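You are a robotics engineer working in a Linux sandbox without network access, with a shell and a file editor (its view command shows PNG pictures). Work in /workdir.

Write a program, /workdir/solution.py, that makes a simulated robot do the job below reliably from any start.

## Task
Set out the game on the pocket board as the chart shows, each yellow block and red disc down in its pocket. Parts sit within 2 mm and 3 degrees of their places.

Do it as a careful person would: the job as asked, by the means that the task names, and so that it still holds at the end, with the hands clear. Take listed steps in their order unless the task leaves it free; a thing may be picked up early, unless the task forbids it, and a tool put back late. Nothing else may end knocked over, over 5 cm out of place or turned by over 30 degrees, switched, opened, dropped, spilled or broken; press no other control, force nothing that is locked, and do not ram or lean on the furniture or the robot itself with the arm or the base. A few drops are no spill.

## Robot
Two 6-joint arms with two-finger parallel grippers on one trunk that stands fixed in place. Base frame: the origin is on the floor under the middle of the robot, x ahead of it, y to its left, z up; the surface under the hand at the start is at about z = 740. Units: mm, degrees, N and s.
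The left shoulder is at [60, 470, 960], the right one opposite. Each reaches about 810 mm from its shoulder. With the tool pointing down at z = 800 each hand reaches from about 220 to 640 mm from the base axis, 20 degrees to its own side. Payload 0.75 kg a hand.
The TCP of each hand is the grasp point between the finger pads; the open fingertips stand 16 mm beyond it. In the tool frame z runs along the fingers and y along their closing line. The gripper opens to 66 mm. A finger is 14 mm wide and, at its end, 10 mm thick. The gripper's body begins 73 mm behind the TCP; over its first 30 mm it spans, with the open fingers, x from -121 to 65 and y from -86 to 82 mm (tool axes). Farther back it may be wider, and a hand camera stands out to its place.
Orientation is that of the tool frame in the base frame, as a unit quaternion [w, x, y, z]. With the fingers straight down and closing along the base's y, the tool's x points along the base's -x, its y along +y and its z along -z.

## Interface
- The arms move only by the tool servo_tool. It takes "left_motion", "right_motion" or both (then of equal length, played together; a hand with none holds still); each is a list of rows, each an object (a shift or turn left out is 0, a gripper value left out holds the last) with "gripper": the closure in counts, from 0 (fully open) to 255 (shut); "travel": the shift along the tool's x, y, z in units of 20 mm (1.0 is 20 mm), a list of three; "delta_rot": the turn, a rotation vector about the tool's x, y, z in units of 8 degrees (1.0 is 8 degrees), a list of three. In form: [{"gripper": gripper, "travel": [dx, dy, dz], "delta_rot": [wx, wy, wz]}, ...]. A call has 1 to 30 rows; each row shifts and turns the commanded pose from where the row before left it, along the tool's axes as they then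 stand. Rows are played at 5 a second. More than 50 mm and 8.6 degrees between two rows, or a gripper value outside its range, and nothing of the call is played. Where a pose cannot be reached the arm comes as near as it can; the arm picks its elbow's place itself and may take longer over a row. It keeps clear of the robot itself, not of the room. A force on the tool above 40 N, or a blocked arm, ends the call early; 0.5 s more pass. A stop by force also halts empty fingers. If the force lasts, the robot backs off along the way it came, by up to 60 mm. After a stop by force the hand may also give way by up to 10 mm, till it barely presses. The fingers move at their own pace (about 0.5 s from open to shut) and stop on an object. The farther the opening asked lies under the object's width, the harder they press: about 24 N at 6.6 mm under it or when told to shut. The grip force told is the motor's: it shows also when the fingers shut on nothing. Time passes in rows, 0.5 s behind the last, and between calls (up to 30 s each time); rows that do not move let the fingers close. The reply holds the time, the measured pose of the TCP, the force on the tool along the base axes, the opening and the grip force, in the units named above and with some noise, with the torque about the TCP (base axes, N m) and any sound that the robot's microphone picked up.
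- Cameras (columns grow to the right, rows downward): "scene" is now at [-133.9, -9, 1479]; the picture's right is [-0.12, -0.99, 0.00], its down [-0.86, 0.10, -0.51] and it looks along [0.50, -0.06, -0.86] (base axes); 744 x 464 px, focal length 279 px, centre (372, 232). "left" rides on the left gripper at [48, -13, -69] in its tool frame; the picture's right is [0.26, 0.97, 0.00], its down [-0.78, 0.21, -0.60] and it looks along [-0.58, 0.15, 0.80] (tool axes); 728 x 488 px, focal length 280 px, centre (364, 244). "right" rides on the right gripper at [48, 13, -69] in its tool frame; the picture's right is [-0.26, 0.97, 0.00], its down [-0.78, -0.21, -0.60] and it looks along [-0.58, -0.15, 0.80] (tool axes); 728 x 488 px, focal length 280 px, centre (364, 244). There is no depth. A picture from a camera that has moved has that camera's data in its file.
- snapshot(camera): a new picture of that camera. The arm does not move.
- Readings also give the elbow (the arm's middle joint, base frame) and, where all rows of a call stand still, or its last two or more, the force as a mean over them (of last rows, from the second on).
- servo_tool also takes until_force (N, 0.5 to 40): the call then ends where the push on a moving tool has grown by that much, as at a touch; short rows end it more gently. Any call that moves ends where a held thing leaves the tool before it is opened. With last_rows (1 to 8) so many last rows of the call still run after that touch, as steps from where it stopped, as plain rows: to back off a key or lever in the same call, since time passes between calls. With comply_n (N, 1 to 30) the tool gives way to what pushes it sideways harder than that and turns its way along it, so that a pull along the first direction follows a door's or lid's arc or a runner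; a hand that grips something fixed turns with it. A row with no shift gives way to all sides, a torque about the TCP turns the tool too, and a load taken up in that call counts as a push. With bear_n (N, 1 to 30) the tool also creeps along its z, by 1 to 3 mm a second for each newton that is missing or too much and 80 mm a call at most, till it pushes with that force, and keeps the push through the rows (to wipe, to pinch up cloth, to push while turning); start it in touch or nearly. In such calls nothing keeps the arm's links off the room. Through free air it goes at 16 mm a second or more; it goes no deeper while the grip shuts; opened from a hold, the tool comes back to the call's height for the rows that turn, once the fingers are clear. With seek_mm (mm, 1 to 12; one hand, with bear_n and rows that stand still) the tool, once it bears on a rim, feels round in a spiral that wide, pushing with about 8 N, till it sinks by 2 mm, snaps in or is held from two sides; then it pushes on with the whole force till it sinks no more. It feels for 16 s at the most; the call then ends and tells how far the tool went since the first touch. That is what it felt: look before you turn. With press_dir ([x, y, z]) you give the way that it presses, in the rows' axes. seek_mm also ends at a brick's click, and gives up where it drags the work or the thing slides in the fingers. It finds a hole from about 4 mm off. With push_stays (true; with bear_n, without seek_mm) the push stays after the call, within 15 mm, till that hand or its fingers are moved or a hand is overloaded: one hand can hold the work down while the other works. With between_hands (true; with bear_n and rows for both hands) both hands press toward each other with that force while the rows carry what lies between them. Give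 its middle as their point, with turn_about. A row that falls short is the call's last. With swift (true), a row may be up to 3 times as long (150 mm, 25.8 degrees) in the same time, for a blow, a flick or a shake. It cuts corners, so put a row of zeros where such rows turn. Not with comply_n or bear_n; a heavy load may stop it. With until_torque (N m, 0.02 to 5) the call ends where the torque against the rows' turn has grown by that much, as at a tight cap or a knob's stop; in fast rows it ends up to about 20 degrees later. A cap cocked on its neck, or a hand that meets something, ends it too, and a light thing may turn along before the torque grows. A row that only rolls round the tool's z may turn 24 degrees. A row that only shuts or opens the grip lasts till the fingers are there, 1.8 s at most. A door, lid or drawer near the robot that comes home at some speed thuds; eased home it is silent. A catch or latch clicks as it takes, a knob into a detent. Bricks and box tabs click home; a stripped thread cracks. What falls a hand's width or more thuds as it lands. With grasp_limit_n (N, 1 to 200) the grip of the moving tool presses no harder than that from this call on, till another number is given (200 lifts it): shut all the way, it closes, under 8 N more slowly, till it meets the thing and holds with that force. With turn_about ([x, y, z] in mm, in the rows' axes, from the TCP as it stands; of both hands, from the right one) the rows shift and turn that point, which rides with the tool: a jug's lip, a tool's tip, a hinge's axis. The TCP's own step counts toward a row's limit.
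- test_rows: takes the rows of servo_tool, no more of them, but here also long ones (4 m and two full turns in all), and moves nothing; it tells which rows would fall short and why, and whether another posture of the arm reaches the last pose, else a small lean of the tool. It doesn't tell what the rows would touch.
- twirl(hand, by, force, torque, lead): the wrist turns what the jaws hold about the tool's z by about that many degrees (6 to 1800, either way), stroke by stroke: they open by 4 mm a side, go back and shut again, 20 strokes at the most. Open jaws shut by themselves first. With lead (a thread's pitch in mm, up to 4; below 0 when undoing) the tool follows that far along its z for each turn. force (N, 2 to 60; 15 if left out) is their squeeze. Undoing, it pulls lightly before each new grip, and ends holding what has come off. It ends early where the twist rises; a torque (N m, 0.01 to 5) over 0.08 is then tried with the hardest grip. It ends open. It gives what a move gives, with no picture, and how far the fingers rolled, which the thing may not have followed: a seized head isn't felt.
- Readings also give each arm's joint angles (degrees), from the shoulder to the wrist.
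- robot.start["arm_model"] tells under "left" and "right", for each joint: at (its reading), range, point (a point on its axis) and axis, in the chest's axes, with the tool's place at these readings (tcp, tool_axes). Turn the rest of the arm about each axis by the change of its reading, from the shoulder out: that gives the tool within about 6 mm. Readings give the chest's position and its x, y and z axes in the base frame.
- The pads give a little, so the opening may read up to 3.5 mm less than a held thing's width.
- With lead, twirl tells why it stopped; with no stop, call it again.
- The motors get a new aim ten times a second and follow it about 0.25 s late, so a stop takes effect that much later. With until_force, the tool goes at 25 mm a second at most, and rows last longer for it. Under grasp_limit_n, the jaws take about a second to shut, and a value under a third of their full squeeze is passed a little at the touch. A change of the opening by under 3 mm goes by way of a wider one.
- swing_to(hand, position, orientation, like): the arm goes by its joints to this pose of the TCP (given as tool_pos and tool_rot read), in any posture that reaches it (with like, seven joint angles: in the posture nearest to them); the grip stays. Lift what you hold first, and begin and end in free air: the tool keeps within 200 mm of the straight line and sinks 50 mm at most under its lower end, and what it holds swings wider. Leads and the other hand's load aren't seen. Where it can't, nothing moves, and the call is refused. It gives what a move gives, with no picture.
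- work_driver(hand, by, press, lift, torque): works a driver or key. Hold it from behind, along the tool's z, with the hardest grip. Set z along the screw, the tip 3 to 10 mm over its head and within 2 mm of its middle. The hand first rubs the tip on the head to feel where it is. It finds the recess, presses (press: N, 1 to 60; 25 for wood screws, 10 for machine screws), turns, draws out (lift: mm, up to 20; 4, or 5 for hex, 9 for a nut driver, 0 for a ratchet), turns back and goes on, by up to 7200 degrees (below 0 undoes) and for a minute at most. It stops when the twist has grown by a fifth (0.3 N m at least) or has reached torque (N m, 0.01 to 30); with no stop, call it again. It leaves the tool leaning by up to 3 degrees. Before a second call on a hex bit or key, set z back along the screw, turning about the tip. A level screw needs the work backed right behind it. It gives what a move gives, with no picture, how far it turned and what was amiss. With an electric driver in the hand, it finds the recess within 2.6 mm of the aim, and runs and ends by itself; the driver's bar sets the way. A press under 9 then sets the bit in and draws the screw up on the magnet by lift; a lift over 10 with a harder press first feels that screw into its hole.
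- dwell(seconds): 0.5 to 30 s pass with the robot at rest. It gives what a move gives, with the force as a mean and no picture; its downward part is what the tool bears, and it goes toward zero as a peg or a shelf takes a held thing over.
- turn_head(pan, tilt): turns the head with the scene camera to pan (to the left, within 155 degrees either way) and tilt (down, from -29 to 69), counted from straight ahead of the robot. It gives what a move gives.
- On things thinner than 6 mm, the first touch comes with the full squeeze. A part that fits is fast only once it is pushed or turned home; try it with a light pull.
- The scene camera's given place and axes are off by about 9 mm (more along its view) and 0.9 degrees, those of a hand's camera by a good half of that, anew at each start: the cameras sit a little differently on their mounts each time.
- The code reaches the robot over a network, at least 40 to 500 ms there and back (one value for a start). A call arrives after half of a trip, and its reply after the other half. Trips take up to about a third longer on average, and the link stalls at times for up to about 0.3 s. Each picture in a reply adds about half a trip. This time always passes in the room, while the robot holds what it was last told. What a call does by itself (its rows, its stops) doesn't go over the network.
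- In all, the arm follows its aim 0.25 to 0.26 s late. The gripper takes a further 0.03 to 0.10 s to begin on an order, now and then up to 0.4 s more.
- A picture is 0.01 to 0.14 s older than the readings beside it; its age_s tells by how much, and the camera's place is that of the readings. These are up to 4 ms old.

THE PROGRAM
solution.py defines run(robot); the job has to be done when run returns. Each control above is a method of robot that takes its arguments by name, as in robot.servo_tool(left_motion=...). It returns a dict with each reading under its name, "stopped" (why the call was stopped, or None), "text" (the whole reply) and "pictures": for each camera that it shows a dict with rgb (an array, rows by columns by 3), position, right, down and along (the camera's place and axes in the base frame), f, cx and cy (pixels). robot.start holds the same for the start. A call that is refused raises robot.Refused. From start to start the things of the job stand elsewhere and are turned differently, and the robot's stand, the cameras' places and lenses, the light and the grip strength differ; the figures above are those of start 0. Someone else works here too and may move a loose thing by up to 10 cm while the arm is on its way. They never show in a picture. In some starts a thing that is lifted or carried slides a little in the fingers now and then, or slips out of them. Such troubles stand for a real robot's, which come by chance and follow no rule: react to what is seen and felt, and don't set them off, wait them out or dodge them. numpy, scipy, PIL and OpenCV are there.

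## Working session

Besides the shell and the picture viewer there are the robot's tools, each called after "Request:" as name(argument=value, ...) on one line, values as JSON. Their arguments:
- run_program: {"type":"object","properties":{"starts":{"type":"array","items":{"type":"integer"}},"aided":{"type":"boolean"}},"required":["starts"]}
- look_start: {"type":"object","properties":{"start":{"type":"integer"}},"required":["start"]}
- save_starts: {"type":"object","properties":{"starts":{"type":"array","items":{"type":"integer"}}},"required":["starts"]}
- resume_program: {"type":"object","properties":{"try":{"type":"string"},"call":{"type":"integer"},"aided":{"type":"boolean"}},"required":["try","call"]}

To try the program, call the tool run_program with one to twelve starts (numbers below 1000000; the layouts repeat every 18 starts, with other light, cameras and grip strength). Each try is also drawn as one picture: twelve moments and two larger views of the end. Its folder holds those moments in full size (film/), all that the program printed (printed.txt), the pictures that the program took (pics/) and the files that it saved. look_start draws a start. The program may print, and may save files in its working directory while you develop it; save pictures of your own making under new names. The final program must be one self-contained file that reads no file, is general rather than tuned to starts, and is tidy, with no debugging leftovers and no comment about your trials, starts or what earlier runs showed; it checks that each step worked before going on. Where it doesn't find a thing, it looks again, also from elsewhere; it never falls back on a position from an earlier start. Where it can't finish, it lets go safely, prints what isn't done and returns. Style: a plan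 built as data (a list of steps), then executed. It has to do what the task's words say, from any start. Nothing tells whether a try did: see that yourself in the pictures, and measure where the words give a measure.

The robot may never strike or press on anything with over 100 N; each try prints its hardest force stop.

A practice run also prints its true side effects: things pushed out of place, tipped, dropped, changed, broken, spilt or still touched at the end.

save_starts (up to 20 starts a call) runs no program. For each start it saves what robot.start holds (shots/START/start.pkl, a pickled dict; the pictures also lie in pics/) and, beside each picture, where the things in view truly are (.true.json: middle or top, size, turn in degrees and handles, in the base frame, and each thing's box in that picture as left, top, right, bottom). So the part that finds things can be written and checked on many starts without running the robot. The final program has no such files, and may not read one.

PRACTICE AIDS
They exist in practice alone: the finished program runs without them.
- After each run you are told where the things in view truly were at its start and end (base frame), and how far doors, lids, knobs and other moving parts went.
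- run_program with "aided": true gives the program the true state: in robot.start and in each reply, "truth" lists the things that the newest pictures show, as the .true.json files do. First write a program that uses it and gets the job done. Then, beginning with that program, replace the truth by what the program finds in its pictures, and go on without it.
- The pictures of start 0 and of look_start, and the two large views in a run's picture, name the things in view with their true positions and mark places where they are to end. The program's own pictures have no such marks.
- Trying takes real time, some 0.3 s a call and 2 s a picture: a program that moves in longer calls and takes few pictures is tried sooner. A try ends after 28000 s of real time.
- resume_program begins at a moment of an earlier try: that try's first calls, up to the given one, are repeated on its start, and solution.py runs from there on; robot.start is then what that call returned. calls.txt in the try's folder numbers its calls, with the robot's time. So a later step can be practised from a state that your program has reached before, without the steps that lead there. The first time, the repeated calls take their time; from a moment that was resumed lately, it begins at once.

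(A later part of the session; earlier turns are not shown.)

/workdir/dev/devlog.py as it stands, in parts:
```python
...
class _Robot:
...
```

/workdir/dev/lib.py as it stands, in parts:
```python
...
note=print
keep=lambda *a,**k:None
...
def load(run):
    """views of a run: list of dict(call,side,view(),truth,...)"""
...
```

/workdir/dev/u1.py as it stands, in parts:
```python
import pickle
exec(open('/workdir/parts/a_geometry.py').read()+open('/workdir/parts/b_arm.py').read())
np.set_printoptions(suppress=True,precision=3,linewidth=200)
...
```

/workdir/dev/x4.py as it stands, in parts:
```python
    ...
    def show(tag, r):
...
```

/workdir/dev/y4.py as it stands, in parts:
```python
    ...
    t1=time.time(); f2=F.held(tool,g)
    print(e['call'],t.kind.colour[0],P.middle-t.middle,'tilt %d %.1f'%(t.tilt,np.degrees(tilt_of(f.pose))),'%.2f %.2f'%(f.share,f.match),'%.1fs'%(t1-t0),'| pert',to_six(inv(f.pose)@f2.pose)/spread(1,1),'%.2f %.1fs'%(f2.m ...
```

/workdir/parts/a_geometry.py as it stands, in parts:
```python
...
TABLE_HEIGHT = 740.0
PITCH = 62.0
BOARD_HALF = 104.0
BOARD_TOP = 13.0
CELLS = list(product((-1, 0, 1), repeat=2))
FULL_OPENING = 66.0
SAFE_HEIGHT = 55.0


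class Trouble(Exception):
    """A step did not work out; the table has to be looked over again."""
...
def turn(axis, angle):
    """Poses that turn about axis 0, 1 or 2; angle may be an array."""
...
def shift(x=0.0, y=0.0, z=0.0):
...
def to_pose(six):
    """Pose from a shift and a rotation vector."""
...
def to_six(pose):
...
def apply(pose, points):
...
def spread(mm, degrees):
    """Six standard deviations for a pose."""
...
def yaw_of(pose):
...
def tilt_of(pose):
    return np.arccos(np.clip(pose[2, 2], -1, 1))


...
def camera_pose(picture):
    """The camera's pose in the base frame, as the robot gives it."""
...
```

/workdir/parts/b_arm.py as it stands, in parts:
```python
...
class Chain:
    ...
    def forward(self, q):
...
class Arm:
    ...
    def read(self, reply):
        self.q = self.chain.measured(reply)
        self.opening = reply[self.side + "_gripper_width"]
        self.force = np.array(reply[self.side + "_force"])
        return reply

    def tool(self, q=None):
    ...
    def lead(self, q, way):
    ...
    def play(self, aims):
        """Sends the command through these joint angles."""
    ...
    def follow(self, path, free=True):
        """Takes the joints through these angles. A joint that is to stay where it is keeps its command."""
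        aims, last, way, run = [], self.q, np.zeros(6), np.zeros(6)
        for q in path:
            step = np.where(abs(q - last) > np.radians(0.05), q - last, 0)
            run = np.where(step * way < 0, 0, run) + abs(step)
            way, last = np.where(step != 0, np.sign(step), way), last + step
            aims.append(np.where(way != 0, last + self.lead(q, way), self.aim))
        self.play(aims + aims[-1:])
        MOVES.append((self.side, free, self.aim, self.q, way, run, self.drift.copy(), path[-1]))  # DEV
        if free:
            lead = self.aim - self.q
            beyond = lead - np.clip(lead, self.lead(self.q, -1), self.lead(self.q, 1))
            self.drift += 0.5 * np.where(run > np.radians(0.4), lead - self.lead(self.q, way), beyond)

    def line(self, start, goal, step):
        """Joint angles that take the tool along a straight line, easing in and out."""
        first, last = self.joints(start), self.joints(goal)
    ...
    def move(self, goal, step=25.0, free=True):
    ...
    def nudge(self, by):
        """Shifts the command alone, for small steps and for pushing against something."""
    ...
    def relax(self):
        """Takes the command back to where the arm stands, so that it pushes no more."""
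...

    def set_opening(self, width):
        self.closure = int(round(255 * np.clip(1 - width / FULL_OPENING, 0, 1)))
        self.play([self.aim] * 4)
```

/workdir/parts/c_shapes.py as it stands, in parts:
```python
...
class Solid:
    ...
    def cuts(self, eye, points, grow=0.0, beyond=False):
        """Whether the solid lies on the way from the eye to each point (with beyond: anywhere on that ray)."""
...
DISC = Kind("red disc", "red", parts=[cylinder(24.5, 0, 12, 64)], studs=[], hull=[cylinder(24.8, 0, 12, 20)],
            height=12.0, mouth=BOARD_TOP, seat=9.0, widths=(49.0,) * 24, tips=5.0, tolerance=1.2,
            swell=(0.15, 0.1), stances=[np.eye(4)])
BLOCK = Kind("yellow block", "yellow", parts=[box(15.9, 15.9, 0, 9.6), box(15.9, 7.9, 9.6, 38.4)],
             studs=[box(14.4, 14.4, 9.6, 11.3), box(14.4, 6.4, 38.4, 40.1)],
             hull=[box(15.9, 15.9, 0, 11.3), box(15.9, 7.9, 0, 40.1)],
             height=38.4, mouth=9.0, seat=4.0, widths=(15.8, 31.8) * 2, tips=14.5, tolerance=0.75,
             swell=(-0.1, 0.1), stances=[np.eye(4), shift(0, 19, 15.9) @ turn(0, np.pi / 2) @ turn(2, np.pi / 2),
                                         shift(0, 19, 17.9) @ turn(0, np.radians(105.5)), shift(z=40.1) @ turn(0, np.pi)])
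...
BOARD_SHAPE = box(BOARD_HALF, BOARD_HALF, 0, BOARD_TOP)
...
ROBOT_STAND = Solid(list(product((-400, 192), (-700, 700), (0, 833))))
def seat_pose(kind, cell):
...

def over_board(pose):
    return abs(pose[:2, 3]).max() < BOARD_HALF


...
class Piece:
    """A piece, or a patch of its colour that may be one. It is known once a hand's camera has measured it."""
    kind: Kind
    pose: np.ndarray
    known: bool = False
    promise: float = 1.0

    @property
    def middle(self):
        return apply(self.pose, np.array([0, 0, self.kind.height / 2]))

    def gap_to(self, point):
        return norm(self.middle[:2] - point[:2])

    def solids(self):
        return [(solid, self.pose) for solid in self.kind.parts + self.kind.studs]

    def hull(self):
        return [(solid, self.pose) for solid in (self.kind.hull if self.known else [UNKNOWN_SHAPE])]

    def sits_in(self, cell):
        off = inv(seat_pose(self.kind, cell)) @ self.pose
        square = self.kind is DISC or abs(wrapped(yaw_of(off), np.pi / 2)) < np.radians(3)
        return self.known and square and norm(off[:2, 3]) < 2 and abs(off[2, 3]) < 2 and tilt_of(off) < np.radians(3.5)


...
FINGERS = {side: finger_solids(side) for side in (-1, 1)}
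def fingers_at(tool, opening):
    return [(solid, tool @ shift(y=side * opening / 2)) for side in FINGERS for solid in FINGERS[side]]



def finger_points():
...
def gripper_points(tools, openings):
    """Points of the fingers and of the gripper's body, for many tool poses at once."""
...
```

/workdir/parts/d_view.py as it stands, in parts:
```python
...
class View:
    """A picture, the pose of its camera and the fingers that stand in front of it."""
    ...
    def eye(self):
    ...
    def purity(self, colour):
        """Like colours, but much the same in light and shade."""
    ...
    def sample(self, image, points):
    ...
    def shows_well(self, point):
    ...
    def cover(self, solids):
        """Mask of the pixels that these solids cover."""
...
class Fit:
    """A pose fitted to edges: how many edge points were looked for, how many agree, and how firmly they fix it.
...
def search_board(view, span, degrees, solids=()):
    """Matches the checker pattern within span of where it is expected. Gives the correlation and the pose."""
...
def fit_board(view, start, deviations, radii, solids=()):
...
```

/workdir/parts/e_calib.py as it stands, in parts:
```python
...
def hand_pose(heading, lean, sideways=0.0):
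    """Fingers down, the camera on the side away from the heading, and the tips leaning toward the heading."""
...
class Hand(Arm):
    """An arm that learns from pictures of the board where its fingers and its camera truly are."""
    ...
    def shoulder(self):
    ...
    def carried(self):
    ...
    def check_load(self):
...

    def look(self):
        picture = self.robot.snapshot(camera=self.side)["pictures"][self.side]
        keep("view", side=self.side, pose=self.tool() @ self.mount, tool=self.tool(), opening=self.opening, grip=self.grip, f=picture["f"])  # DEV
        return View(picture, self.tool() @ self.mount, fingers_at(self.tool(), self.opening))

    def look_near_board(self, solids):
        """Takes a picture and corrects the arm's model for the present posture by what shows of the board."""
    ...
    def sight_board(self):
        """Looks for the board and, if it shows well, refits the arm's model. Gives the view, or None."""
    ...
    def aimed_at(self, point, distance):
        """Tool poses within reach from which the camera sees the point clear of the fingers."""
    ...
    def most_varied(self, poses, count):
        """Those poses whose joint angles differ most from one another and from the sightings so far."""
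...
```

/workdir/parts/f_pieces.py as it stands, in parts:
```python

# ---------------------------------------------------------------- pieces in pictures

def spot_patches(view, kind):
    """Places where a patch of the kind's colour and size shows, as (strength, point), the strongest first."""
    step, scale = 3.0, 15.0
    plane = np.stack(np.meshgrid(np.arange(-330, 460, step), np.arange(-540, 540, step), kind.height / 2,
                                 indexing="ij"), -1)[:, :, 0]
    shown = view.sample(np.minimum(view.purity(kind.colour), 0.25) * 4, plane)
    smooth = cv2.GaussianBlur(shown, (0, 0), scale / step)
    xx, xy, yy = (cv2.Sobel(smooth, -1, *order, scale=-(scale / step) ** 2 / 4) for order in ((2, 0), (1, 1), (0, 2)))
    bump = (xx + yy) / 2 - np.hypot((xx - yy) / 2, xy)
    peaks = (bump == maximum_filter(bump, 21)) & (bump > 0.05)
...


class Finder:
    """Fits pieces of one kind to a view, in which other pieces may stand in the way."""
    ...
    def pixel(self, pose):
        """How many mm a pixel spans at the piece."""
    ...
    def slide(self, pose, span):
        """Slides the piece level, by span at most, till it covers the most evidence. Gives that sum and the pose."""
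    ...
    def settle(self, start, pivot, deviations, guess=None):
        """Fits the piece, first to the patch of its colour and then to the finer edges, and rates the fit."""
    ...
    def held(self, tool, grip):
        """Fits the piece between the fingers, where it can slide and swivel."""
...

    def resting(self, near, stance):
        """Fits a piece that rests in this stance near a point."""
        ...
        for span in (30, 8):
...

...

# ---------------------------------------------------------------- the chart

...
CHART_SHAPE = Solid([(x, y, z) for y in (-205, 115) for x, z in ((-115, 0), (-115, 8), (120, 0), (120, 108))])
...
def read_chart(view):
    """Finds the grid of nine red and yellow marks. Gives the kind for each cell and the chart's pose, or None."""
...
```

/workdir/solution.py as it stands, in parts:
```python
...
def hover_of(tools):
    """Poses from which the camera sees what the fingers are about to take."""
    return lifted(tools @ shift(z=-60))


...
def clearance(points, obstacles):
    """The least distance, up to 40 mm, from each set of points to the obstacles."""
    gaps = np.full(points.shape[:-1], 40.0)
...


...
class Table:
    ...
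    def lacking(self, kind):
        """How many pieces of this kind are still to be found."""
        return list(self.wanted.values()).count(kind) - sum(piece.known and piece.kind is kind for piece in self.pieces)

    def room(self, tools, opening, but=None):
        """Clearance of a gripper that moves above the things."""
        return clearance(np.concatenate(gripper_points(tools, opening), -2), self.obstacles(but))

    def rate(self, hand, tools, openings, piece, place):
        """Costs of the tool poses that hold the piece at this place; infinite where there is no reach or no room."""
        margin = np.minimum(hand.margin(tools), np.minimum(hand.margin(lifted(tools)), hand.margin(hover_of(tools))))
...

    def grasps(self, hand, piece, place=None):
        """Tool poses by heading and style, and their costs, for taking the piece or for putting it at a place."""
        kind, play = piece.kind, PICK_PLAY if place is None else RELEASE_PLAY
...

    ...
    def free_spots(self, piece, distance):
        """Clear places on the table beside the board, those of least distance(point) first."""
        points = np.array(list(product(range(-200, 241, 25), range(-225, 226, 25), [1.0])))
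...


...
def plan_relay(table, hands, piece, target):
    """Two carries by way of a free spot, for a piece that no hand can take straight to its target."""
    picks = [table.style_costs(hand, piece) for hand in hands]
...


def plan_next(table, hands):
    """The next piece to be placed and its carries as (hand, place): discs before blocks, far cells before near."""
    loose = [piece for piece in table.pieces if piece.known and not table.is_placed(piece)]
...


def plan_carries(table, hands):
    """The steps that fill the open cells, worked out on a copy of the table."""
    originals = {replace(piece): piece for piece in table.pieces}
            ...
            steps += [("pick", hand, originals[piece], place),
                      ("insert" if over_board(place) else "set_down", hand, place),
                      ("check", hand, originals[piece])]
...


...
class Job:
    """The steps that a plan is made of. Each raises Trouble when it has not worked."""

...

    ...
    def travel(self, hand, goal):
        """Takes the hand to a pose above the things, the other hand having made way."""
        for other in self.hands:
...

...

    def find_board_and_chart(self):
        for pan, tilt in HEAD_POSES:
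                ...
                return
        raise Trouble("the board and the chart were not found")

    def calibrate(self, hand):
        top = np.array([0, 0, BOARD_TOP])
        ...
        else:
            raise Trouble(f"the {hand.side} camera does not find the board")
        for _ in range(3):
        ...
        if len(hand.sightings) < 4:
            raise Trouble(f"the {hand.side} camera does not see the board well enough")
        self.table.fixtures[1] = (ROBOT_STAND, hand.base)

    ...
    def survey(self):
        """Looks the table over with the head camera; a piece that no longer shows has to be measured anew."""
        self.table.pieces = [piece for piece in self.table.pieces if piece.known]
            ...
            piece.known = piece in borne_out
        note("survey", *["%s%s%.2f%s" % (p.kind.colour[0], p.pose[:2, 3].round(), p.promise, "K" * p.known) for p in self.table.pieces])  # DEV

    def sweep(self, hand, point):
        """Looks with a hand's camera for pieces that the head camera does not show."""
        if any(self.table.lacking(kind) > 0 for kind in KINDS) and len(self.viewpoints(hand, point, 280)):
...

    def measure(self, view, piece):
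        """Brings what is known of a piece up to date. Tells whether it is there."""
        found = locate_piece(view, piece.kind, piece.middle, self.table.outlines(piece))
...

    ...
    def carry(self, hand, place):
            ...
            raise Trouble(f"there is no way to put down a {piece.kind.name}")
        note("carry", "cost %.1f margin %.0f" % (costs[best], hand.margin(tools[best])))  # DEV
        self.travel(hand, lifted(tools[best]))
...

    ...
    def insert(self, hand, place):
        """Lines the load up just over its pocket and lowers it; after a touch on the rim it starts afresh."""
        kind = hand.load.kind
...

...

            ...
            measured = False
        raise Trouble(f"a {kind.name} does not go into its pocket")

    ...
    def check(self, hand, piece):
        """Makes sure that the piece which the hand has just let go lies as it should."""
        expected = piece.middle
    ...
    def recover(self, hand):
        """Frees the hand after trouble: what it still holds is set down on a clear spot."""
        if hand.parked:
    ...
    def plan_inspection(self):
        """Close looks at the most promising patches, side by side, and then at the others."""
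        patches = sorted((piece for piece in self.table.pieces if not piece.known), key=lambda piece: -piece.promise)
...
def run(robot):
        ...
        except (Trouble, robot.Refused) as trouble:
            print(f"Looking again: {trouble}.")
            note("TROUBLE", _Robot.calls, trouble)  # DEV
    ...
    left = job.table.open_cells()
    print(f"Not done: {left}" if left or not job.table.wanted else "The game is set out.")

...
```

```bash
cd /workdir; python3 - <<'E'
p='parts/a_geometry.py'; s=open(p).read()
s=s.replace('SAFE_HEIGHT = 55.0\n','')
s=s.replace('''    return np.arccos(np.clip(pose[2, 2], -1, 1))''','''    return np.arccos(np.clip(pose[..., 2, 2], -1, 1))''')
open(p,'w').write(s)

p='parts/b_arm.py'; s=open(p).read()
s=s.replace('''        self.opening = reply[''','''        self.readings = reply[self.side + "_joint angles"]
        self.opening = reply[''')
s=s.replace('''    def set_opening(self, width):''','''    def reset_command(self):
        """Rows only shift the robot's command, and a stop shifts it unseen. This sets it to a known pose again."""
        aim = self.q + self.lead(self.q, 0) - self.drift
        pose = self.chain.forward(aim)
        self.read(self.robot.swing_to(hand=self.side, position=pose[:3, 3].tolist(), like=list(self.readings),
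                                      orientation=np.roll(Rotation.from_matrix(pose[:3, :3]).as_quat(), 1).tolist()))
        self.aim, self.drift = aim, np.zeros(6)

    def set_opening(self, width):''')
s=s.replace('''lead - self.lead(self.q, way), beyond)
''','''lead - self.lead(self.q, way), beyond)
            if abs(self.drift).max() > np.radians(3):
                raise Trouble(f"the {self.side} arm does not follow its command")
''')
open(p,'w').write(s)

p='parts/c_shapes.py'; s=open(p).read()
s=s.replace("tips=14.5","tips=15.5")
s=s.replace('''swell=(0.15, 0.1), stances=[np.eye(4)])''','''swell=(0.15, 0.1), stances=[np.eye(4), shift(z=12) @ turn(0, np.radians(30))])''')
s=s.replace('''    """A piece, or a patch of its colour that may be one. It is known once a hand's camera has measured it."""
    kind: Kind
    pose: np.ndarray
    known: bool = False
    promise: float = 1.0
''','''    """A piece, or a patch of its colour that may be one. It is known while its measured pose is trusted."""
    kind: Kind
    pose: np.ndarray
    known: bool = False
    promise: float = 1.0    # 1 once a hand's camera has measured it
    seen_from: np.ndarray = field(default_factory=lambda: np.zeros(2))
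''')
s=s.replace('''    def gap_to(self, point):
        return norm(self.middle[:2] - point[:2])
''','''    @property
    def toppled(self):
        return tilt_of(self.pose) > np.radians(14)

    def gap_to(self, point):
        return norm(self.middle[:2] - point[:2])

    def bearing(self, eyes):
        """Level directions from the piece to these points."""
        away = eyes[..., :2] - self.middle[:2]
        return away / (norm(away, axis=-1, keepdims=True) + 1)
''')
s=s.replace('''(self.kind.hull if self.known else''','''(self.kind.hull if self.promise == 1 else''')
s=s.replace('''def over_board(pose):
    return abs(pose[:2, 3]).max() < BOARD_HALF''','''def over_board(pose):
    return abs(pose[:2, 3]).max() < BOARD_HALF''')
s=s.replace('''in FINGERS[side]]


''','''in FINGERS[side]]

''')
open(p,'w').write(s)

p='parts/f_pieces.py'; s=open(p).read()
s=s.replace('''def spot_patches(view, kind):
    """Places where a patch of the kind's colour and size shows, as (strength, point), the strongest first."""
''','''def spot_patches(view, kind, explained=()):
    """Places where a patch of the kind's colour and size shows beside the explained solids, as (strength, point)."""
''')
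s=s.replace('''    shown = view.sample(np.minimum(view.purity(kind.colour), 0.25) * 4, plane)
''','''    open_to_view = 1 - cv2.dilate(view.cover(explained), np.ones((7, 7), np.uint8))
    shown = view.sample(np.minimum(view.purity(kind.colour), 0.25) * 4 * open_to_view, plane)
''')
a=s.index('    def resting'); b=s.index('# ---------------------------------------------------------------- the chart')
s=s[:a]+'''    def starts(self, near, stance):
        """Rough poses, in this stance, for the piece that lies near a point."""
        kind, upright = self.kind, tilt_of(stance) == 0
        yaws = np.radians(range(0, 180 if upright else 360, 180 if upright and kind is DISC else 12))
        for span in (30, 8):
            place = shift(*near[:2])
            place[2, 3] = kind.mouth - 1 if over_board(place) else 0
            matches = [self.slide(place @ turn(2, yaw) @ stance, span) for yaw in yaws]
            poses = [pose for _, pose in sorted(matches, key=lambda match: -match[0])]
            near = Piece(kind, poses[0]).middle
        across = [pose for pose in poses if abs(np.trace(inv(poses[0]) @ pose) - 2) < 1]
        seats = [seat_pose(kind, np.round(near[:2] / PITCH)) @ turn(2, yaw) for yaw in (0, np.pi / 2)[:len(yaws)]]
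        return poses[:1] + across[:1] + (seats if upright and over_board(place) else [])

    def locate(self, near):
        """Measures the piece that lies near this point. Gives None if there is none.

        A piece is taken to rest flat in one of its stances, unless it fits clearly better when it may lean.
        """
        free_yaw = 8 if self.kind is BLOCK else 0.01
        manners = ((spread((4, 4, 0.8), (0.7, 0.7, free_yaw)), 0.0), (spread(8, (10, 10, free_yaw)), 0.08))
        best, merit = Fit(np.eye(4)), 0.8
        for stance in self.kind.stances:
            pivot = shift(z=self.kind.height / 2) @ inv(stance) @ shift(*stance[:3, 3])
            for start, (deviations, handicap) in product(self.starts(near, stance), manners):
                fit = self.settle(start, pivot, deviations)
                if fit.agreeing > 30 and fit.merit - handicap > merit:
                    best, merit = fit, fit.merit - handicap
            if merit > 1.55:
                break
        note("locate", self.kind.colour, Piece(self.kind, best.pose).middle - [0, 0, self.kind.height / 2], "tilt %.1f yaw %.1f d %.0f sought %d share %.2f match %.2f%s" % (np.degrees(tilt_of(best.pose)), np.degrees(yaw_of(best.pose)), self.pixel(best.pose) * 280, best.sought, best.share, best.match, " loose" * (merit != best.merit)))  # DEV
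        return Piece(self.kind, best.pose) if best.agreeing else None


'''+s[b:]
open(p,'w').write(s)
E
cat > parts/g_table.py <<'E'


# ---------------------------------------------------------------- holds and room

# Styles of holding an upright piece: lean and skew in degrees, and how many mm short of its axis the pads stay.
PLAIN_STYLES = [(lean, 0, 0) for lean in (-20, -10, 0, 10, 20, 28, 35, 41, 47, 52)]
FAR_STYLES = [(52, side * skew, short) for side in (-1, 1) for skew, short in ((8, 3), (14, 3), (14, 8))]
STYLES = {DISC: PLAIN_STYLES, BLOCK: PLAIN_STYLES + FAR_STYLES}
PAD = np.array(list(product(np.linspace(-3, 11, 8), [0], np.linspace(-10, 16, 27))))
PAD_MIDDLE = shift(4, 0, 10)
ALL_LEANS = np.radians(range(-180, 180, 6))
LANDING_TURNS = hand_pose(*np.radians(list(product(range(0, 360, 30), range(-40, 53, 4)))).T)
TRAVEL_HEIGHT = 88.0
PICK_PLAY, RELEASE_PLAY = 16.0, 9.0


def headings_of(kind):
    return turn(2, np.linspace(0, 2 * np.pi, len(kind.widths), endpoint=False))


def upright_holds(kind):
    """Tool poses in a piece's frame by heading and style, and how awkward each is."""
    holds = []
    for lean, skew, short in STYLES[kind]:
        leaning = hand_pose(0, np.radians(lean))
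        pad = apply(leaning, PAD)
        lowest = pad[:, 2].min()
        tips = max(kind.tips, min(lean / 2 - 1, kind.height - 13))
        touching = pad[pad[:, 2] < lowest + min(kind.height - tips, 16)]
        holds.append(turn(2, np.radians(skew)) @ shift(-touching[:, 0].mean() - short, 0, tips - lowest) @ leaning)
    return headings_of(kind)[:, None] @ np.array(holds), abs(np.array(STYLES[kind]))[:, 1:].sum(1) / 4


def toppled_holds(kind):
    """Like upright_holds, but from all round. The fingers cannot get at a block's narrow part past its foot."""
    holds = headings_of(kind)[:, None] @ shift(z=0.66 * kind.height) @ hand_pose(0, ALL_LEANS) @ inv(PAD_MIDDLE)
    narrow = np.array(kind.widths)[:, None] < max(kind.widths)
    return holds, np.where(narrow & (abs(ALL_LEANS) > np.pi / 2), np.inf, 0)


UPRIGHT_HOLDS = {kind: upright_holds(kind) for kind in KINDS}
TOPPLED_HOLDS = {kind: toppled_holds(kind) for kind in KINDS}


def grip_after_closing(piece, tool):
    """The piece's pose in the tool's frame once the pads have centred it and turned it square to themselves."""
    grip = inv(tool) @ piece.pose
    middle = shift(z=piece.kind.height / 2)
    closing = grip[1, :3] * [1, 1, 0]
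    if piece.kind is BLOCK:
        closing[abs(closing).argmin()] = 0
    closing /= norm(closing)
    grip = grip @ middle @ to_pose(np.r_[0, 0, 0, np.cross(closing, grip[1, :3])])
    grip[1, 3] = 0
    return grip @ inv(middle)


def lifted(tools, height=TRAVEL_HEIGHT):
    out = tools.copy()
    out[..., 2, 3] = np.maximum(out[..., 2, 3], height)
    return out


def hover_of(tools):
    """Poses from which the camera sees what the fingers are about to take."""
    return lifted(tools @ shift(z=-60))


def openings_for(piece):
    """How far the fingers open, for each heading, to go down round a piece."""
    return np.minimum(np.array(piece.kind.widths) + (RELEASE_PLAY if over_board(piece.pose) else PICK_PLAY), FULL_OPENING)


def clearance(points, obstacles):
    """The least distance, up to 40 mm, from each set of points to the obstacles."""
    gaps = np.full(points.shape[:-1], 40.0)
    for solid, place in obstacles:
        local = apply(inv(place), points)
        near = ((local > solid.corners.min(0) - 40) & (local < solid.corners.max(0) + 40)).all(-1)
        gaps[near] = np.minimum(gaps[near], solid.distance(local[near]))
    return gaps.min(-1)


@dataclass
class Table:
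    """What is known of the things on the table, and the tool poses at which something has gone wrong."""
    wanted: dict = field(default_factory=dict)
    fixtures: list = field(default_factory=list)
    pieces: list = field(default_factory=list)
    failures: list = field(default_factory=list)

    def obstacles(self, but=None, board=True):
        hulls = [solid for piece in self.pieces if piece is not but for solid in piece.hull()]
        return self.fixtures + hulls + [(BOARD_SHAPE, np.eye(4))] * board

    def outlines(self, but=None):
        return [solid for piece in self.pieces if piece.promise == 1 and piece is not but for solid in piece.solids()]

    def is_placed(self, piece):
        return any(kind is piece.kind and piece.sits_in(cell) for cell, kind in self.wanted.items())

    def is_astray(self, piece):
        return over_board(piece.pose) and not self.is_placed(piece)

    def loose_pieces(self):
        return [piece for piece in self.pieces if piece.known and not self.is_placed(piece)]

    def open_cells(self):
        return [cell for cell, kind in self.wanted.items()
                if not any(piece.known and piece.kind is kind and piece.sits_in(cell) for piece in self.pieces)]

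    def lacking(self, kind):
        """How many pieces of this kind are still to be found."""
        return list(self.wanted.values()).count(kind) - sum(piece.known and piece.kind is kind for piece in self.pieces)

    def room(self, tools, opening, but=None):
        """Clearance of a gripper that moves above the things."""
        return clearance(np.concatenate(gripper_points(tools, opening), -2), self.obstacles(but))

    def rate(self, hand, tools, openings, piece, place):
        """Costs of the tool poses that hold the piece at this place; infinite where there is no reach or no room."""
        margin = np.min([hand.margin(poses) for poses in (tools, lifted(tools), hover_of(tools))], 0)
        usable, costs = (margin > 1) & (abs(tools[..., 2, 1]) < 0.25), np.full(margin.shape, np.inf)
        tools, floor = tools[usable], BOARD_TOP if over_board(place) else 0
        fingers, body = gripper_points(tools, np.broadcast_to(openings, margin.shape)[usable])
        obstacles = self.obstacles(piece, board=not floor)
        gaps = np.min([clearance(fingers, obstacles), clearance(body, obstacles) - 3, body[..., 2].min(-1) - floor], 0)
        fits = (gaps > 1.5) & (fingers[..., 2].min(-1) > floor)
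        leans = np.degrees(np.arcsin(tools[:, 2, 0]))
        failures = sum(norm(tools - failed, axis=1) @ [1, 1, 1, 0.01] < 0.8 for failed in self.failures)
        costs[usable] = (((leans + 8) / 15) ** 2 + np.maximum(40 / margin[usable] - 2.5, 0) + 10 * failures
                         + np.where(fits, (np.maximum(11 - gaps, 0) / 2.5) ** 2, np.inf))
        return costs

    def grasps(self, hand, piece, place=None):
        """Tool poses by heading and style, and their costs, for taking the piece or for putting it at a place."""
        kind = piece.kind
        there = piece if place is None else Piece(kind, place)
        holds, strain = TOPPLED_HOLDS[kind] if there.toppled else UPRIGHT_HOLDS[kind]
        frame = there.pose
        if not there.toppled:
            height = there.middle[2] - kind.height / 2
            if over_board(frame):
                height, strain = max(height, BOARD_TOP + 2 - kind.tips), 20 * strain
            frame = shift(*there.middle[:2], height) @ turn(2, yaw_of(frame))
        openings = openings_for(piece) if place is None else np.array(kind.widths) + RELEASE_PLAY
        return frame @ holds, strain + self.rate(hand, frame @ holds, openings[:, None], piece, there.pose)

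    def style_costs(self, hand, piece, place=None):
        if place is not None and any(other.gap_to(place[:3, 3]) < 52 for other in self.pieces if other is not piece):
            return np.full(len(STYLES[piece.kind]), np.inf)
        return self.grasps(hand, piece, place)[1].min(0)

    def free_spots(self, piece, distance):
        """Clear places on the table beside the board, those of least distance(point) first."""
        points = np.array(list(product(range(-200, 241, 25), range(-225, 226, 25), [1.0])))
        points = points[clearance(points[:, None], self.obstacles(piece)) >= 40]
        return [shift(*point[:2]) for point in sorted(points, key=distance)
                if all(other.gap_to(point) > 75 for other in self.pieces if other is not piece)]

    def landing(self, hand, piece, grip, width):
        """The best pose, with its cost, in which to set a held piece down beside the board.

        If the hand cannot lean far enough to stand it up, it is laid so that a fresh hold can do that.
        """
        kind, best = piece.kind, (np.inf, None)
        poses = LANDING_TURNS @ grip
        poses[:, :3, 3] = -poses[:, :3, 2] * kind.height / 2
        poses[:, 2, 3] -= apply(poses, np.vstack([solid.corners for solid in kind.hull]))[..., 2].min(1)
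        tilts = np.degrees(tilt_of(poses))
        for spot in self.free_spots(piece, lambda point: abs(norm((point - hand.shoulder)[:2]) - 470))[:36:3]:
            radial = Piece(kind, spot).bearing(hand.shoulder)
            lying = 50 + ((tilts - 95) / 8) ** 2 + 20 * abs(poses[:, :2, 2] @ radial)
            stance = np.where(tilts < 25, (tilts / 7) ** 2, np.where(abs(tilts - 95) < 22, lying, np.inf))
            stance[tilts > 175] = 100
            places, stance = spot @ poses[stance < np.inf], stance[stance < np.inf]
            costs = stance + self.rate(hand, places @ inv(grip), width + RELEASE_PLAY, piece, spot)
            if len(costs) and costs.min() < best[0]:
                best = (costs.min(), places[costs.argmin()])
        return best

    def holds_toward(self, hand, piece, place):
        """Like grasps, with the cost of going on to the place; or, with no place, of setting the piece aside."""
        tools, costs = self.grasps(hand, piece)
        if place is not None:
            return tools, costs + self.style_costs(hand, piece, place)
        onward = np.full(costs.shape, np.inf)
        for hold in zip(*np.unravel_index(np.argsort(costs, axis=None)[:32], costs.shape)):
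            if costs[hold] < np.inf:
                grip = grip_after_closing(piece, tools[hold])
                onward[hold] = self.landing(hand, piece, grip, piece.kind.widths[hold[0]])[0]
        return tools, costs + onward


# ---------------------------------------------------------------- the plan

RELAY_COST = 25.0


def plan_relay(table, hands, piece, target):
    """Two carries by way of a free spot, for a piece that no hand can take straight to its target."""
    picks = [table.style_costs(hand, piece) for hand in hands]
    places = [table.style_costs(hand, piece, target) for hand in hands]
    spots = table.free_spots(piece, lambda point: max(norm(point - hand.shoulder) for hand in hands))[:24:2]
    best, carries = np.inf, []
    for spot, yaw in product(spots, np.radians([0, 45] if piece.kind is BLOCK else [0])):
        spot = spot @ turn(2, yaw)
        there = [table.style_costs(hand, piece, spot) for hand in hands]
        first, second = np.add(picks, there).min(1), np.add(there, places).min(1)
        if first.min() + second.min() < best:
            best = first.min() + second.min()
            carries = [(hands[first.argmin()], spot), (hands[second.argmin()], target)]
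    return best, carries


def plan_next(table, hands):
    """The next piece to be placed and its carries as (hand, place): discs before blocks, far cells before near."""
    loose = [piece for piece in table.loose_pieces() if not piece.toppled]
    cells = sorted(table.open_cells(), key=lambda cell: (KINDS.index(table.wanted[cell]), -cell[0]))
    targets = [seat_pose(table.wanted[cell], cell) for cell in cells]
    picks = [[table.style_costs(hand, piece) for hand in hands] for piece in loose]
    costs = np.full((len(cells), len(loose), len(hands)), np.inf)
    ranks = np.full(costs.shape[:2], 1e6)
    for (i, cell), (j, piece) in product(enumerate(cells), enumerate(loose)):
        if piece.kind is table.wanted[cell]:
            costs[i, j] = np.add(picks[j], [table.style_costs(hand, piece, targets[i]) for hand in hands]).min(1)
            relayed = RELAY_COST + min(np.min(picks[j]), 100)
            ranks[i, j] = min(costs[i, j].min(), relayed) + piece.gap_to(targets[i][:3, 3]) / 200
    for i, j in zip(*linear_sum_assignment(ranks)):
        best, carries = costs[i, j].min(), [(hands[costs[i, j].argmin()], targets[i])]
        if best > RELAY_COST and loose[j].kind is table.wanted[cells[i]]:
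            relay, two = plan_relay(table, hands, loose[j], targets[i])
            best, carries = (relay, two) if relay + RELAY_COST / 2 < best else (best, carries)
        if best < np.inf:
            note("next", loose[j].kind.colour, loose[j].pose[:2, 3], cells[i], "%.1f" % best, [(hand.side, place[:2, 3]) for hand, place in carries])  # DEV
            return loose[j], carries
    return None, []


def plan_carries(table, hands):
    """The steps that fill the open cells, worked out on a copy of the table."""
    originals = {replace(piece): piece for piece in table.pieces}
    trial, steps = replace(table, pieces=list(originals)), []
    while True:
        piece, carries = plan_next(trial, hands)
        if piece is None:
            return steps
        for hand, place in carries:
            steps += [("pick", hand, originals[piece], place),
                      ("insert" if over_board(place) else "set_down", hand, place),
                      ("check", hand, originals[piece])]
            piece.pose = place


def plan_setting_aside(table, hands, pieces):
    """The steps that take the first of these pieces that can be got at to a free spot, upright if possible."""
    for piece in pieces:
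        costs = [table.holds_toward(hand, piece, None)[1].min() for hand in hands]
        note("aside", piece.kind.colour, piece.middle, costs)  # DEV
        if min(costs) < np.inf:
            hand = hands[np.argmin(costs)]
            return [("pick", hand, piece, None), ("set_aside", hand), ("check", hand, piece)]
    return []


def plan_work(table, hands):
    """Toppled pieces are stood up first. If nothing can be placed, pieces are moved to where they are handier."""
    loose = sorted(table.loose_pieces(), key=lambda piece: not over_board(piece.pose))
    return (plan_setting_aside(table, hands, [piece for piece in loose if piece.toppled])
            or plan_carries(table, hands)
            or plan_setting_aside(table, hands, loose if table.open_cells() else []))
E
cat > parts/h_job.py <<'E'


# ---------------------------------------------------------------- the steps

HEAD_POSES = [(0, 50), (20, 50), (-20, 50), (0, 38), (0, 62)]
SWEEP_POINTS = [(-130, 200), (170, 200), (0, 1), (170, -200), (-130, -200)]
RUN_UP = np.radians([1.0, 0, 0, 1.5, 0, 1.5])
INSERTION_TRIES = 20
ROUNDS = 40


class Job:
    """The steps that a plan is made of. Each raises Trouble when it has not worked."""

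    def __init__(self, robot):
        self.robot, self.table = robot, Table()
        self.hands = [Hand(robot, side) for side in ("left", "right")]
        self.scene_base = np.eye(4)

    def execute(self, plan):
        for action, *arguments in plan:
            action in ("inspect", "sweep", "recover", "park") or note("--", _Robot.calls, action, *[getattr(a, "side", None) or (a.kind.colour + str(a.pose[:2, 3]) if isinstance(a, Piece) else a[:2, 3] if np.ndim(a) == 2 else a) for a in arguments])  # DEV
            getattr(self, action)(*arguments)

    # -------- getting about

    def travel(self, hand, goal):
        """Takes the hand to a pose above the things, the other hand having made way."""
        for other in self.hands:
            if other is not hand:
                self.park(other)
        hand.parked = False
        self.cross(hand, goal)

    def cross(self, hand, goal):
        hand.local = np.eye(4)
        for height in TRAVEL_HEIGHT + np.array([0, 30, 60, 100, 140]):
            stops = [lifted(hand.tool(), height), lifted(goal, height)]
            if self.table.room(hand.tool(hand.line(*stops, 15)), hand.opening, hand.load).min() > 20:
                break
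        stops = [stop for stop, end in zip(stops, (hand.tool(), goal)) if stop[2, 3] > end[2, 3] + 5]
        for stop in stops + [goal]:
            hand.move(stop, step=25 if hand.load else 35)

    def park(self, hand):
        if not hand.parked:
            self.cross(hand, hand.base @ shift(300, 400 * np.sign(hand.chain.shoulder[1]), 1050) @ hand_pose(0, 0))
            hand.parked = True

    def viewpoints(self, hand, point, distance, room=20):
        poses = hand.aimed_at(point, distance)
        return poses[(self.table.room(poses, FULL_OPENING) > room) & (poses[:, 2, 3] > 75)]

    def go_to_see(self, hand, piece, distance, room=20):
        """Takes the hand to an upright pose that shows the piece from a new side. Tells whether there is one."""
        poses = self.viewpoints(hand, piece.middle, distance, room)
        if len(poses):
            joints, bearings = hand.joints(poses), piece.bearing((poses @ hand.mount)[:, :3, 3])
            costs = (30 * (1 + poses[:, 2, 2]) + np.maximum(20 - hand.chain.margin(joints), 0) / 5
                     + abs(joints - hand.q)[:, 5] + 5 * np.maximum(bearings @ piece.seen_from, 0))
            self.travel(hand, poses[costs.argmin()])
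        return len(poses) > 0

    # -------- looking

    def scene_view(self):
        picture = self.robot.snapshot(camera="scene")["pictures"]["scene"]
        keep("view", side="scene", pose=self.scene_base @ camera_pose(picture), f=picture["f"])  # DEV
        return View(picture, self.scene_base @ camera_pose(picture))

    def find_board_and_chart(self):
        for pan, tilt in HEAD_POSES:
            self.robot.turn_head(pan=pan, tilt=tilt)
            self.scene_base = shift(-450, 0, -TABLE_HEIGHT)
            view = self.scene_view()
            score, rough = search_board(view, 340, 30)
            board = fit_board(view, rough, spread((5, 5, 0.01), (0.01, 0.01, 2)), (2, 1.5)).pose
            self.scene_base, view.pose = inv(board) @ self.scene_base, inv(board) @ view.pose
            chart = read_chart(view) if score > 0.6 else None
            note("scene", score, to_six(inv(self.scene_base)) / spread(1, 1), chart and ("".join(k.colour[0] for _, k in sorted(chart[0].items())), to_six(chart[1]) / spread(1, 1)))  # DEV
            if chart:
                self.table.wanted = chart[0]
                self.table.fixtures = [(CHART_SHAPE, chart[1]), (ROBOT_STAND, self.scene_base)]
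                for hand in self.hands:
                    hand.base = self.scene_base
                return
        raise Trouble("the board and the chart were not found")

    def calibrate(self, hand):
        centre = Piece(DISC, seat_pose(DISC, (0, 0)))
        if not any(self.go_to_see(hand, centre, distance, room=39) and hand.sight_board() for distance in (260, 320, 220)):
            raise Trouble(f"the {hand.side} camera does not find the board")
        for _ in range(3):
            for pose in hand.most_varied(self.viewpoints(hand, centre.middle, 220, room=35), 6 - len(hand.sightings)):
                self.travel(hand, pose)
                hand.sight_board()
        if len(hand.sightings) < 4:
            raise Trouble(f"the {hand.side} camera does not see the board well enough")
        self.table.fixtures[1] = (ROBOT_STAND, hand.base)

    def patches(self, view, explained=()):
        """The patches of colour, other than the chart's marks, that may be pieces."""
        chart, place = self.table.fixtures[0]
        return [Piece(kind, shift(*point[:2]), promise=strength - norm(point) / 2000)
                for kind in KINDS for strength, point in spot_patches(view, kind, explained)
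                if not chart.cuts(apply(inv(place), view.eye), apply(inv(place), point[None]), -8)[0]]

    def add_patches(self, patches):
        for patch in patches:
            if not any(piece.kind is patch.kind and piece.gap_to(patch.middle) < 28 for piece in self.table.pieces):
                self.table.pieces.append(patch)

    def survey(self):
        """Looks the table over with the head camera; a piece that no longer shows has to be measured anew."""
        patches = self.patches(self.scene_view())
        self.table.pieces = [piece for piece in self.table.pieces if piece.promise == 1]
        for piece in self.table.pieces:
            piece.known &= any(patch.kind is piece.kind and patch.gap_to(piece.middle) < 28 for patch in patches)
        self.add_patches(patches)
        note("survey", *["%s%s%.2f%s" % (p.kind.colour[0], p.pose[:2, 3].round(), p.promise, "K" * int(p.known)) for p in self.table.pieces if p.promise > 0])  # DEV

    def sweep(self, hand, point):
        """Looks with a hand's camera for pieces that the head camera does not show."""
        if any(self.table.lacking(kind) > 0 for kind in KINDS) and self.go_to_see(hand, Piece(DISC, shift(*point)), 280):
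            self.add_patches(self.patches(hand.look(), self.table.outlines()))

    def measure(self, view, piece):
        """Brings what is known of a piece up to date. Tells whether it is there."""
        found = Finder(view, piece.kind, self.table.outlines(piece)).locate(piece.middle)
        piece.known = found is not None
        if found:
            piece.pose, piece.promise, piece.seen_from = found.pose, 1.0, found.bearing(view.eye)
            self.table.pieces = [other for other in self.table.pieces if other is piece or other.kind is not piece.kind
                                 or other.gap_to(piece.middle) > (12 if other.promise == 1 else 35)]
        return piece.known

    def inspect(self, piece):
        """Takes a close look at a piece or patch, and a second one if that shows no piece or one that sits amiss."""
        table = self.table
        if piece.known or piece not in table.pieces or table.lacking(piece.kind) <= 0:
            return
        hand, found = min(self.hands, key=lambda hand: norm(piece.middle - hand.shoulder)), False
        for distance in (170, 190):
            if not self.go_to_see(hand, piece, distance):
                continue
            view = hand.look_near_board(table.outlines())
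            piece.seen_from = piece.bearing(view.eye)
            found |= self.measure(view, piece)
            if piece.known and not table.is_astray(piece):
                self.measure_neighbours(view)
                return
        piece.known = found
        if not found:
            table.pieces.remove(piece)

    def measure_neighbours(self, view):
        for piece in self.table.pieces:
            new_side = piece.bearing(view.eye) @ piece.seen_from < 0.5
            if piece in self.table.pieces and not piece.known and new_side and view.shows_well(piece.middle):
                piece.known = self.measure(view, piece) and not (piece.toppled or self.table.is_astray(piece))

    def doubt(self):
        for piece in self.table.pieces:
            piece.known = False

    # -------- handling

    def best_hold(self, hand, piece, place):
        """The tool's pose, the opening on the way down and the piece's width between the pads."""
        tools, costs = self.table.holds_toward(hand, piece, place)
        costs = costs + 0.3 * abs(hand.joints(tools) - hand.q)[..., 5]
        heading, style = np.unravel_index(costs.argmin(), costs.shape)
        if costs[heading, style] == np.inf:
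            raise Trouble(f"there is no way to take a {piece.kind.name}")
        note("hold", heading, style, "lean %.0f cost %.1f" % (-np.degrees(np.arcsin(tools[heading, style][2, 0])), costs[heading, style]))  # DEV
        return tools[heading, style], openings_for(piece)[heading], piece.kind.widths[heading]

    def look_before_taking(self, hand, piece):
        """Makes sure that the piece is still there and that no other one has turned up beside it."""
        table, expected = self.table, piece.middle
        view = hand.look_near_board(table.outlines())
        if not self.measure(view, piece) or piece.gap_to(expected) > 15:
            piece.known = False
            raise Trouble(f"a {piece.kind.name} is not where it was")
        for patch in self.patches(view, table.outlines()):
            if patch.gap_to(expected) < 100 and Finder(view, patch.kind, table.outlines()).locate(patch.middle):
                self.doubt()
                raise Trouble(f"a {patch.kind.name} has turned up in a new place")

    def pick(self, hand, piece, place):
        """Takes the piece with a hold that also suits the place it is to go to, and lifts it."""
        grasp, opening, width = self.best_hold(hand, piece, place)
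        hand.set_opening(opening)
        self.travel(hand, hover_of(grasp))
        was_toppled = piece.toppled
        self.look_before_taking(hand, piece)
        if piece.toppled != was_toppled or self.table.is_placed(piece):
            raise Trouble(f"a {piece.kind.name} lies otherwise than it seemed")
        grasp, opening, width = self.best_hold(hand, piece, place)
        piece.known = False
        self.table.failures.append(grasp)
        hand.set_opening(opening)
        hand.move(lifted(grasp, TRAVEL_HEIGHT - 10), step=10)
        hand.reach_down(grasp)
        hand.set_opening(0)
        note("width", hand.opening)  # DEV
        hand.grip, hand.grip_width = grip_after_closing(piece, hand.tool()), width
        if not hand.holds():
            hand.set_opening(max(opening, hand.opening + 5))
            raise Trouble(f"the fingers did not close well on a {piece.kind.name}")
        self.table.failures.pop()
        hand.load = piece
        hand.move(lifted(hand.tool()), step=10)
        hand.check_load()

    def cost_of_putting(self, hand, places):
        return self.table.rate(hand, places @ inv(hand.grip), hand.grip_width + RELEASE_PLAY, hand.load, places[0])

    def carry(self, hand, place):
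        """Brings the load over a place, at the best of the headings that are alike there. Gives that pose."""
        places = place @ headings_of(hand.load.kind)
        costs = self.cost_of_putting(hand, places) + 0.3 * abs(hand.joints(places @ inv(hand.grip)) - hand.q)[:, 5]
        if costs.min() == np.inf:
            raise Trouble(f"there is no way to put down a {hand.load.kind.name}")
        note("carry", "cost %.1f margin %.0f" % (costs.min(), hand.margin(places[costs.argmin()] @ inv(hand.grip))))  # DEV
        self.travel(hand, lifted(places[costs.argmin()] @ inv(hand.grip)))
        hand.check_load()
        return places[costs.argmin()]

    def measure_grip(self, hand):
        """Sees the board and the load in one picture. Tells whether the load was made out."""
        piece = hand.load
        piece.pose = hand.carried()
        view = hand.look_near_board(self.table.outlines())
        fit = Finder(view, piece.kind, self.table.outlines(piece)).held(hand.tool(), hand.grip)
        note("in hand", fit.sought, "%.2f %.2f" % (fit.share, fit.match), to_six(inv(hand.carried()) @ fit.pose) / spread(1, 1))  # DEV
        if fit.merit > 0.9:
            hand.grip = inv(hand.tool()) @ fit.pose
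        return fit.merit > 0.9

    def insert(self, hand, place):
        """Lines the load up just over its pocket and lowers it; after a touch on the rim it starts afresh."""
        kind = hand.load.kind
        place = self.carry(hand, place)
        depth, bias, measured = kind.mouth - kind.seat, np.zeros(2), False

        def over(height):
            return shift(*bias, height) @ place @ inv(hand.grip)

        def miss():
            hand.check_load()
            return hand.carried()[:3, 3] - place[:3, 3]

        for attempt in range(INSERTION_TRIES):
            if attempt:
                hand.move(shift(z=12) @ hand.tool(), step=4, free=False)
                hand.move(hand.tool(hand.joints(over(46)) + RUN_UP), step=10)
                hand.move(over(46), step=3)
            hand.move(over(22), step=8)
            if not measured:
                measured = self.measure_grip(hand)
                if self.cost_of_putting(hand, place[None])[0] == np.inf:
                    raise Trouble(f"a {kind.name} has shifted too far in the fingers")
                if tilt_of(hand.carried()) > np.radians(4) or norm(miss()[:2]) > 4:
                    continue
            hand.move(over(depth + 2.5), step=2.5, free=False)
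            off = miss()
            note("gate", attempt, off, hand.force, bias)  # DEV
            if hand.force[2] > 6:
                measured = False
            elif abs(off[:2]).max() > kind.tolerance + 0.05 * attempt:
                bias = np.clip(bias - 0.4 * off[:2], -2, 2)
            else:
                hand.nudge([*-0.6 * off[:2], depth - 3.5 - off[2]])
                note("lower", miss(), hand.force)  # DEV
                for _ in range(2):
                    if miss()[2] > 1 and hand.force[2] < 5:
                        hand.nudge([0, 0, -2])
                        note("push", miss(), hand.force)  # DEV
                if miss()[2] < depth - 2.5:
                    return self.let_go(hand)
                measured = False
        self.table.failures.append(over(0))
        raise Trouble(f"a {kind.name} does not go into its pocket")

    def lower_onto_table(self, hand, place):
        hand.move(shift(z=20) @ place @ inv(hand.grip), step=8)
        hand.move(place @ inv(hand.grip), step=3, free=False)
        for _ in range(3):
            if hand.force[2] < 4 and hand.carried()[2, 3] > place[2, 3] - 2:
                hand.nudge([0, 0, -2])
        note("down", hand.carried()[:3, 3] - place[:3, 3], hand.force)  # DEV
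        self.let_go(hand)

    def set_down(self, hand, place):
        self.measure_grip(hand)
        self.lower_onto_table(hand, self.carry(hand, place))

    def set_aside(self, hand):
        self.measure_grip(hand)
        cost, place = self.table.landing(hand, hand.load, hand.grip, hand.opening)
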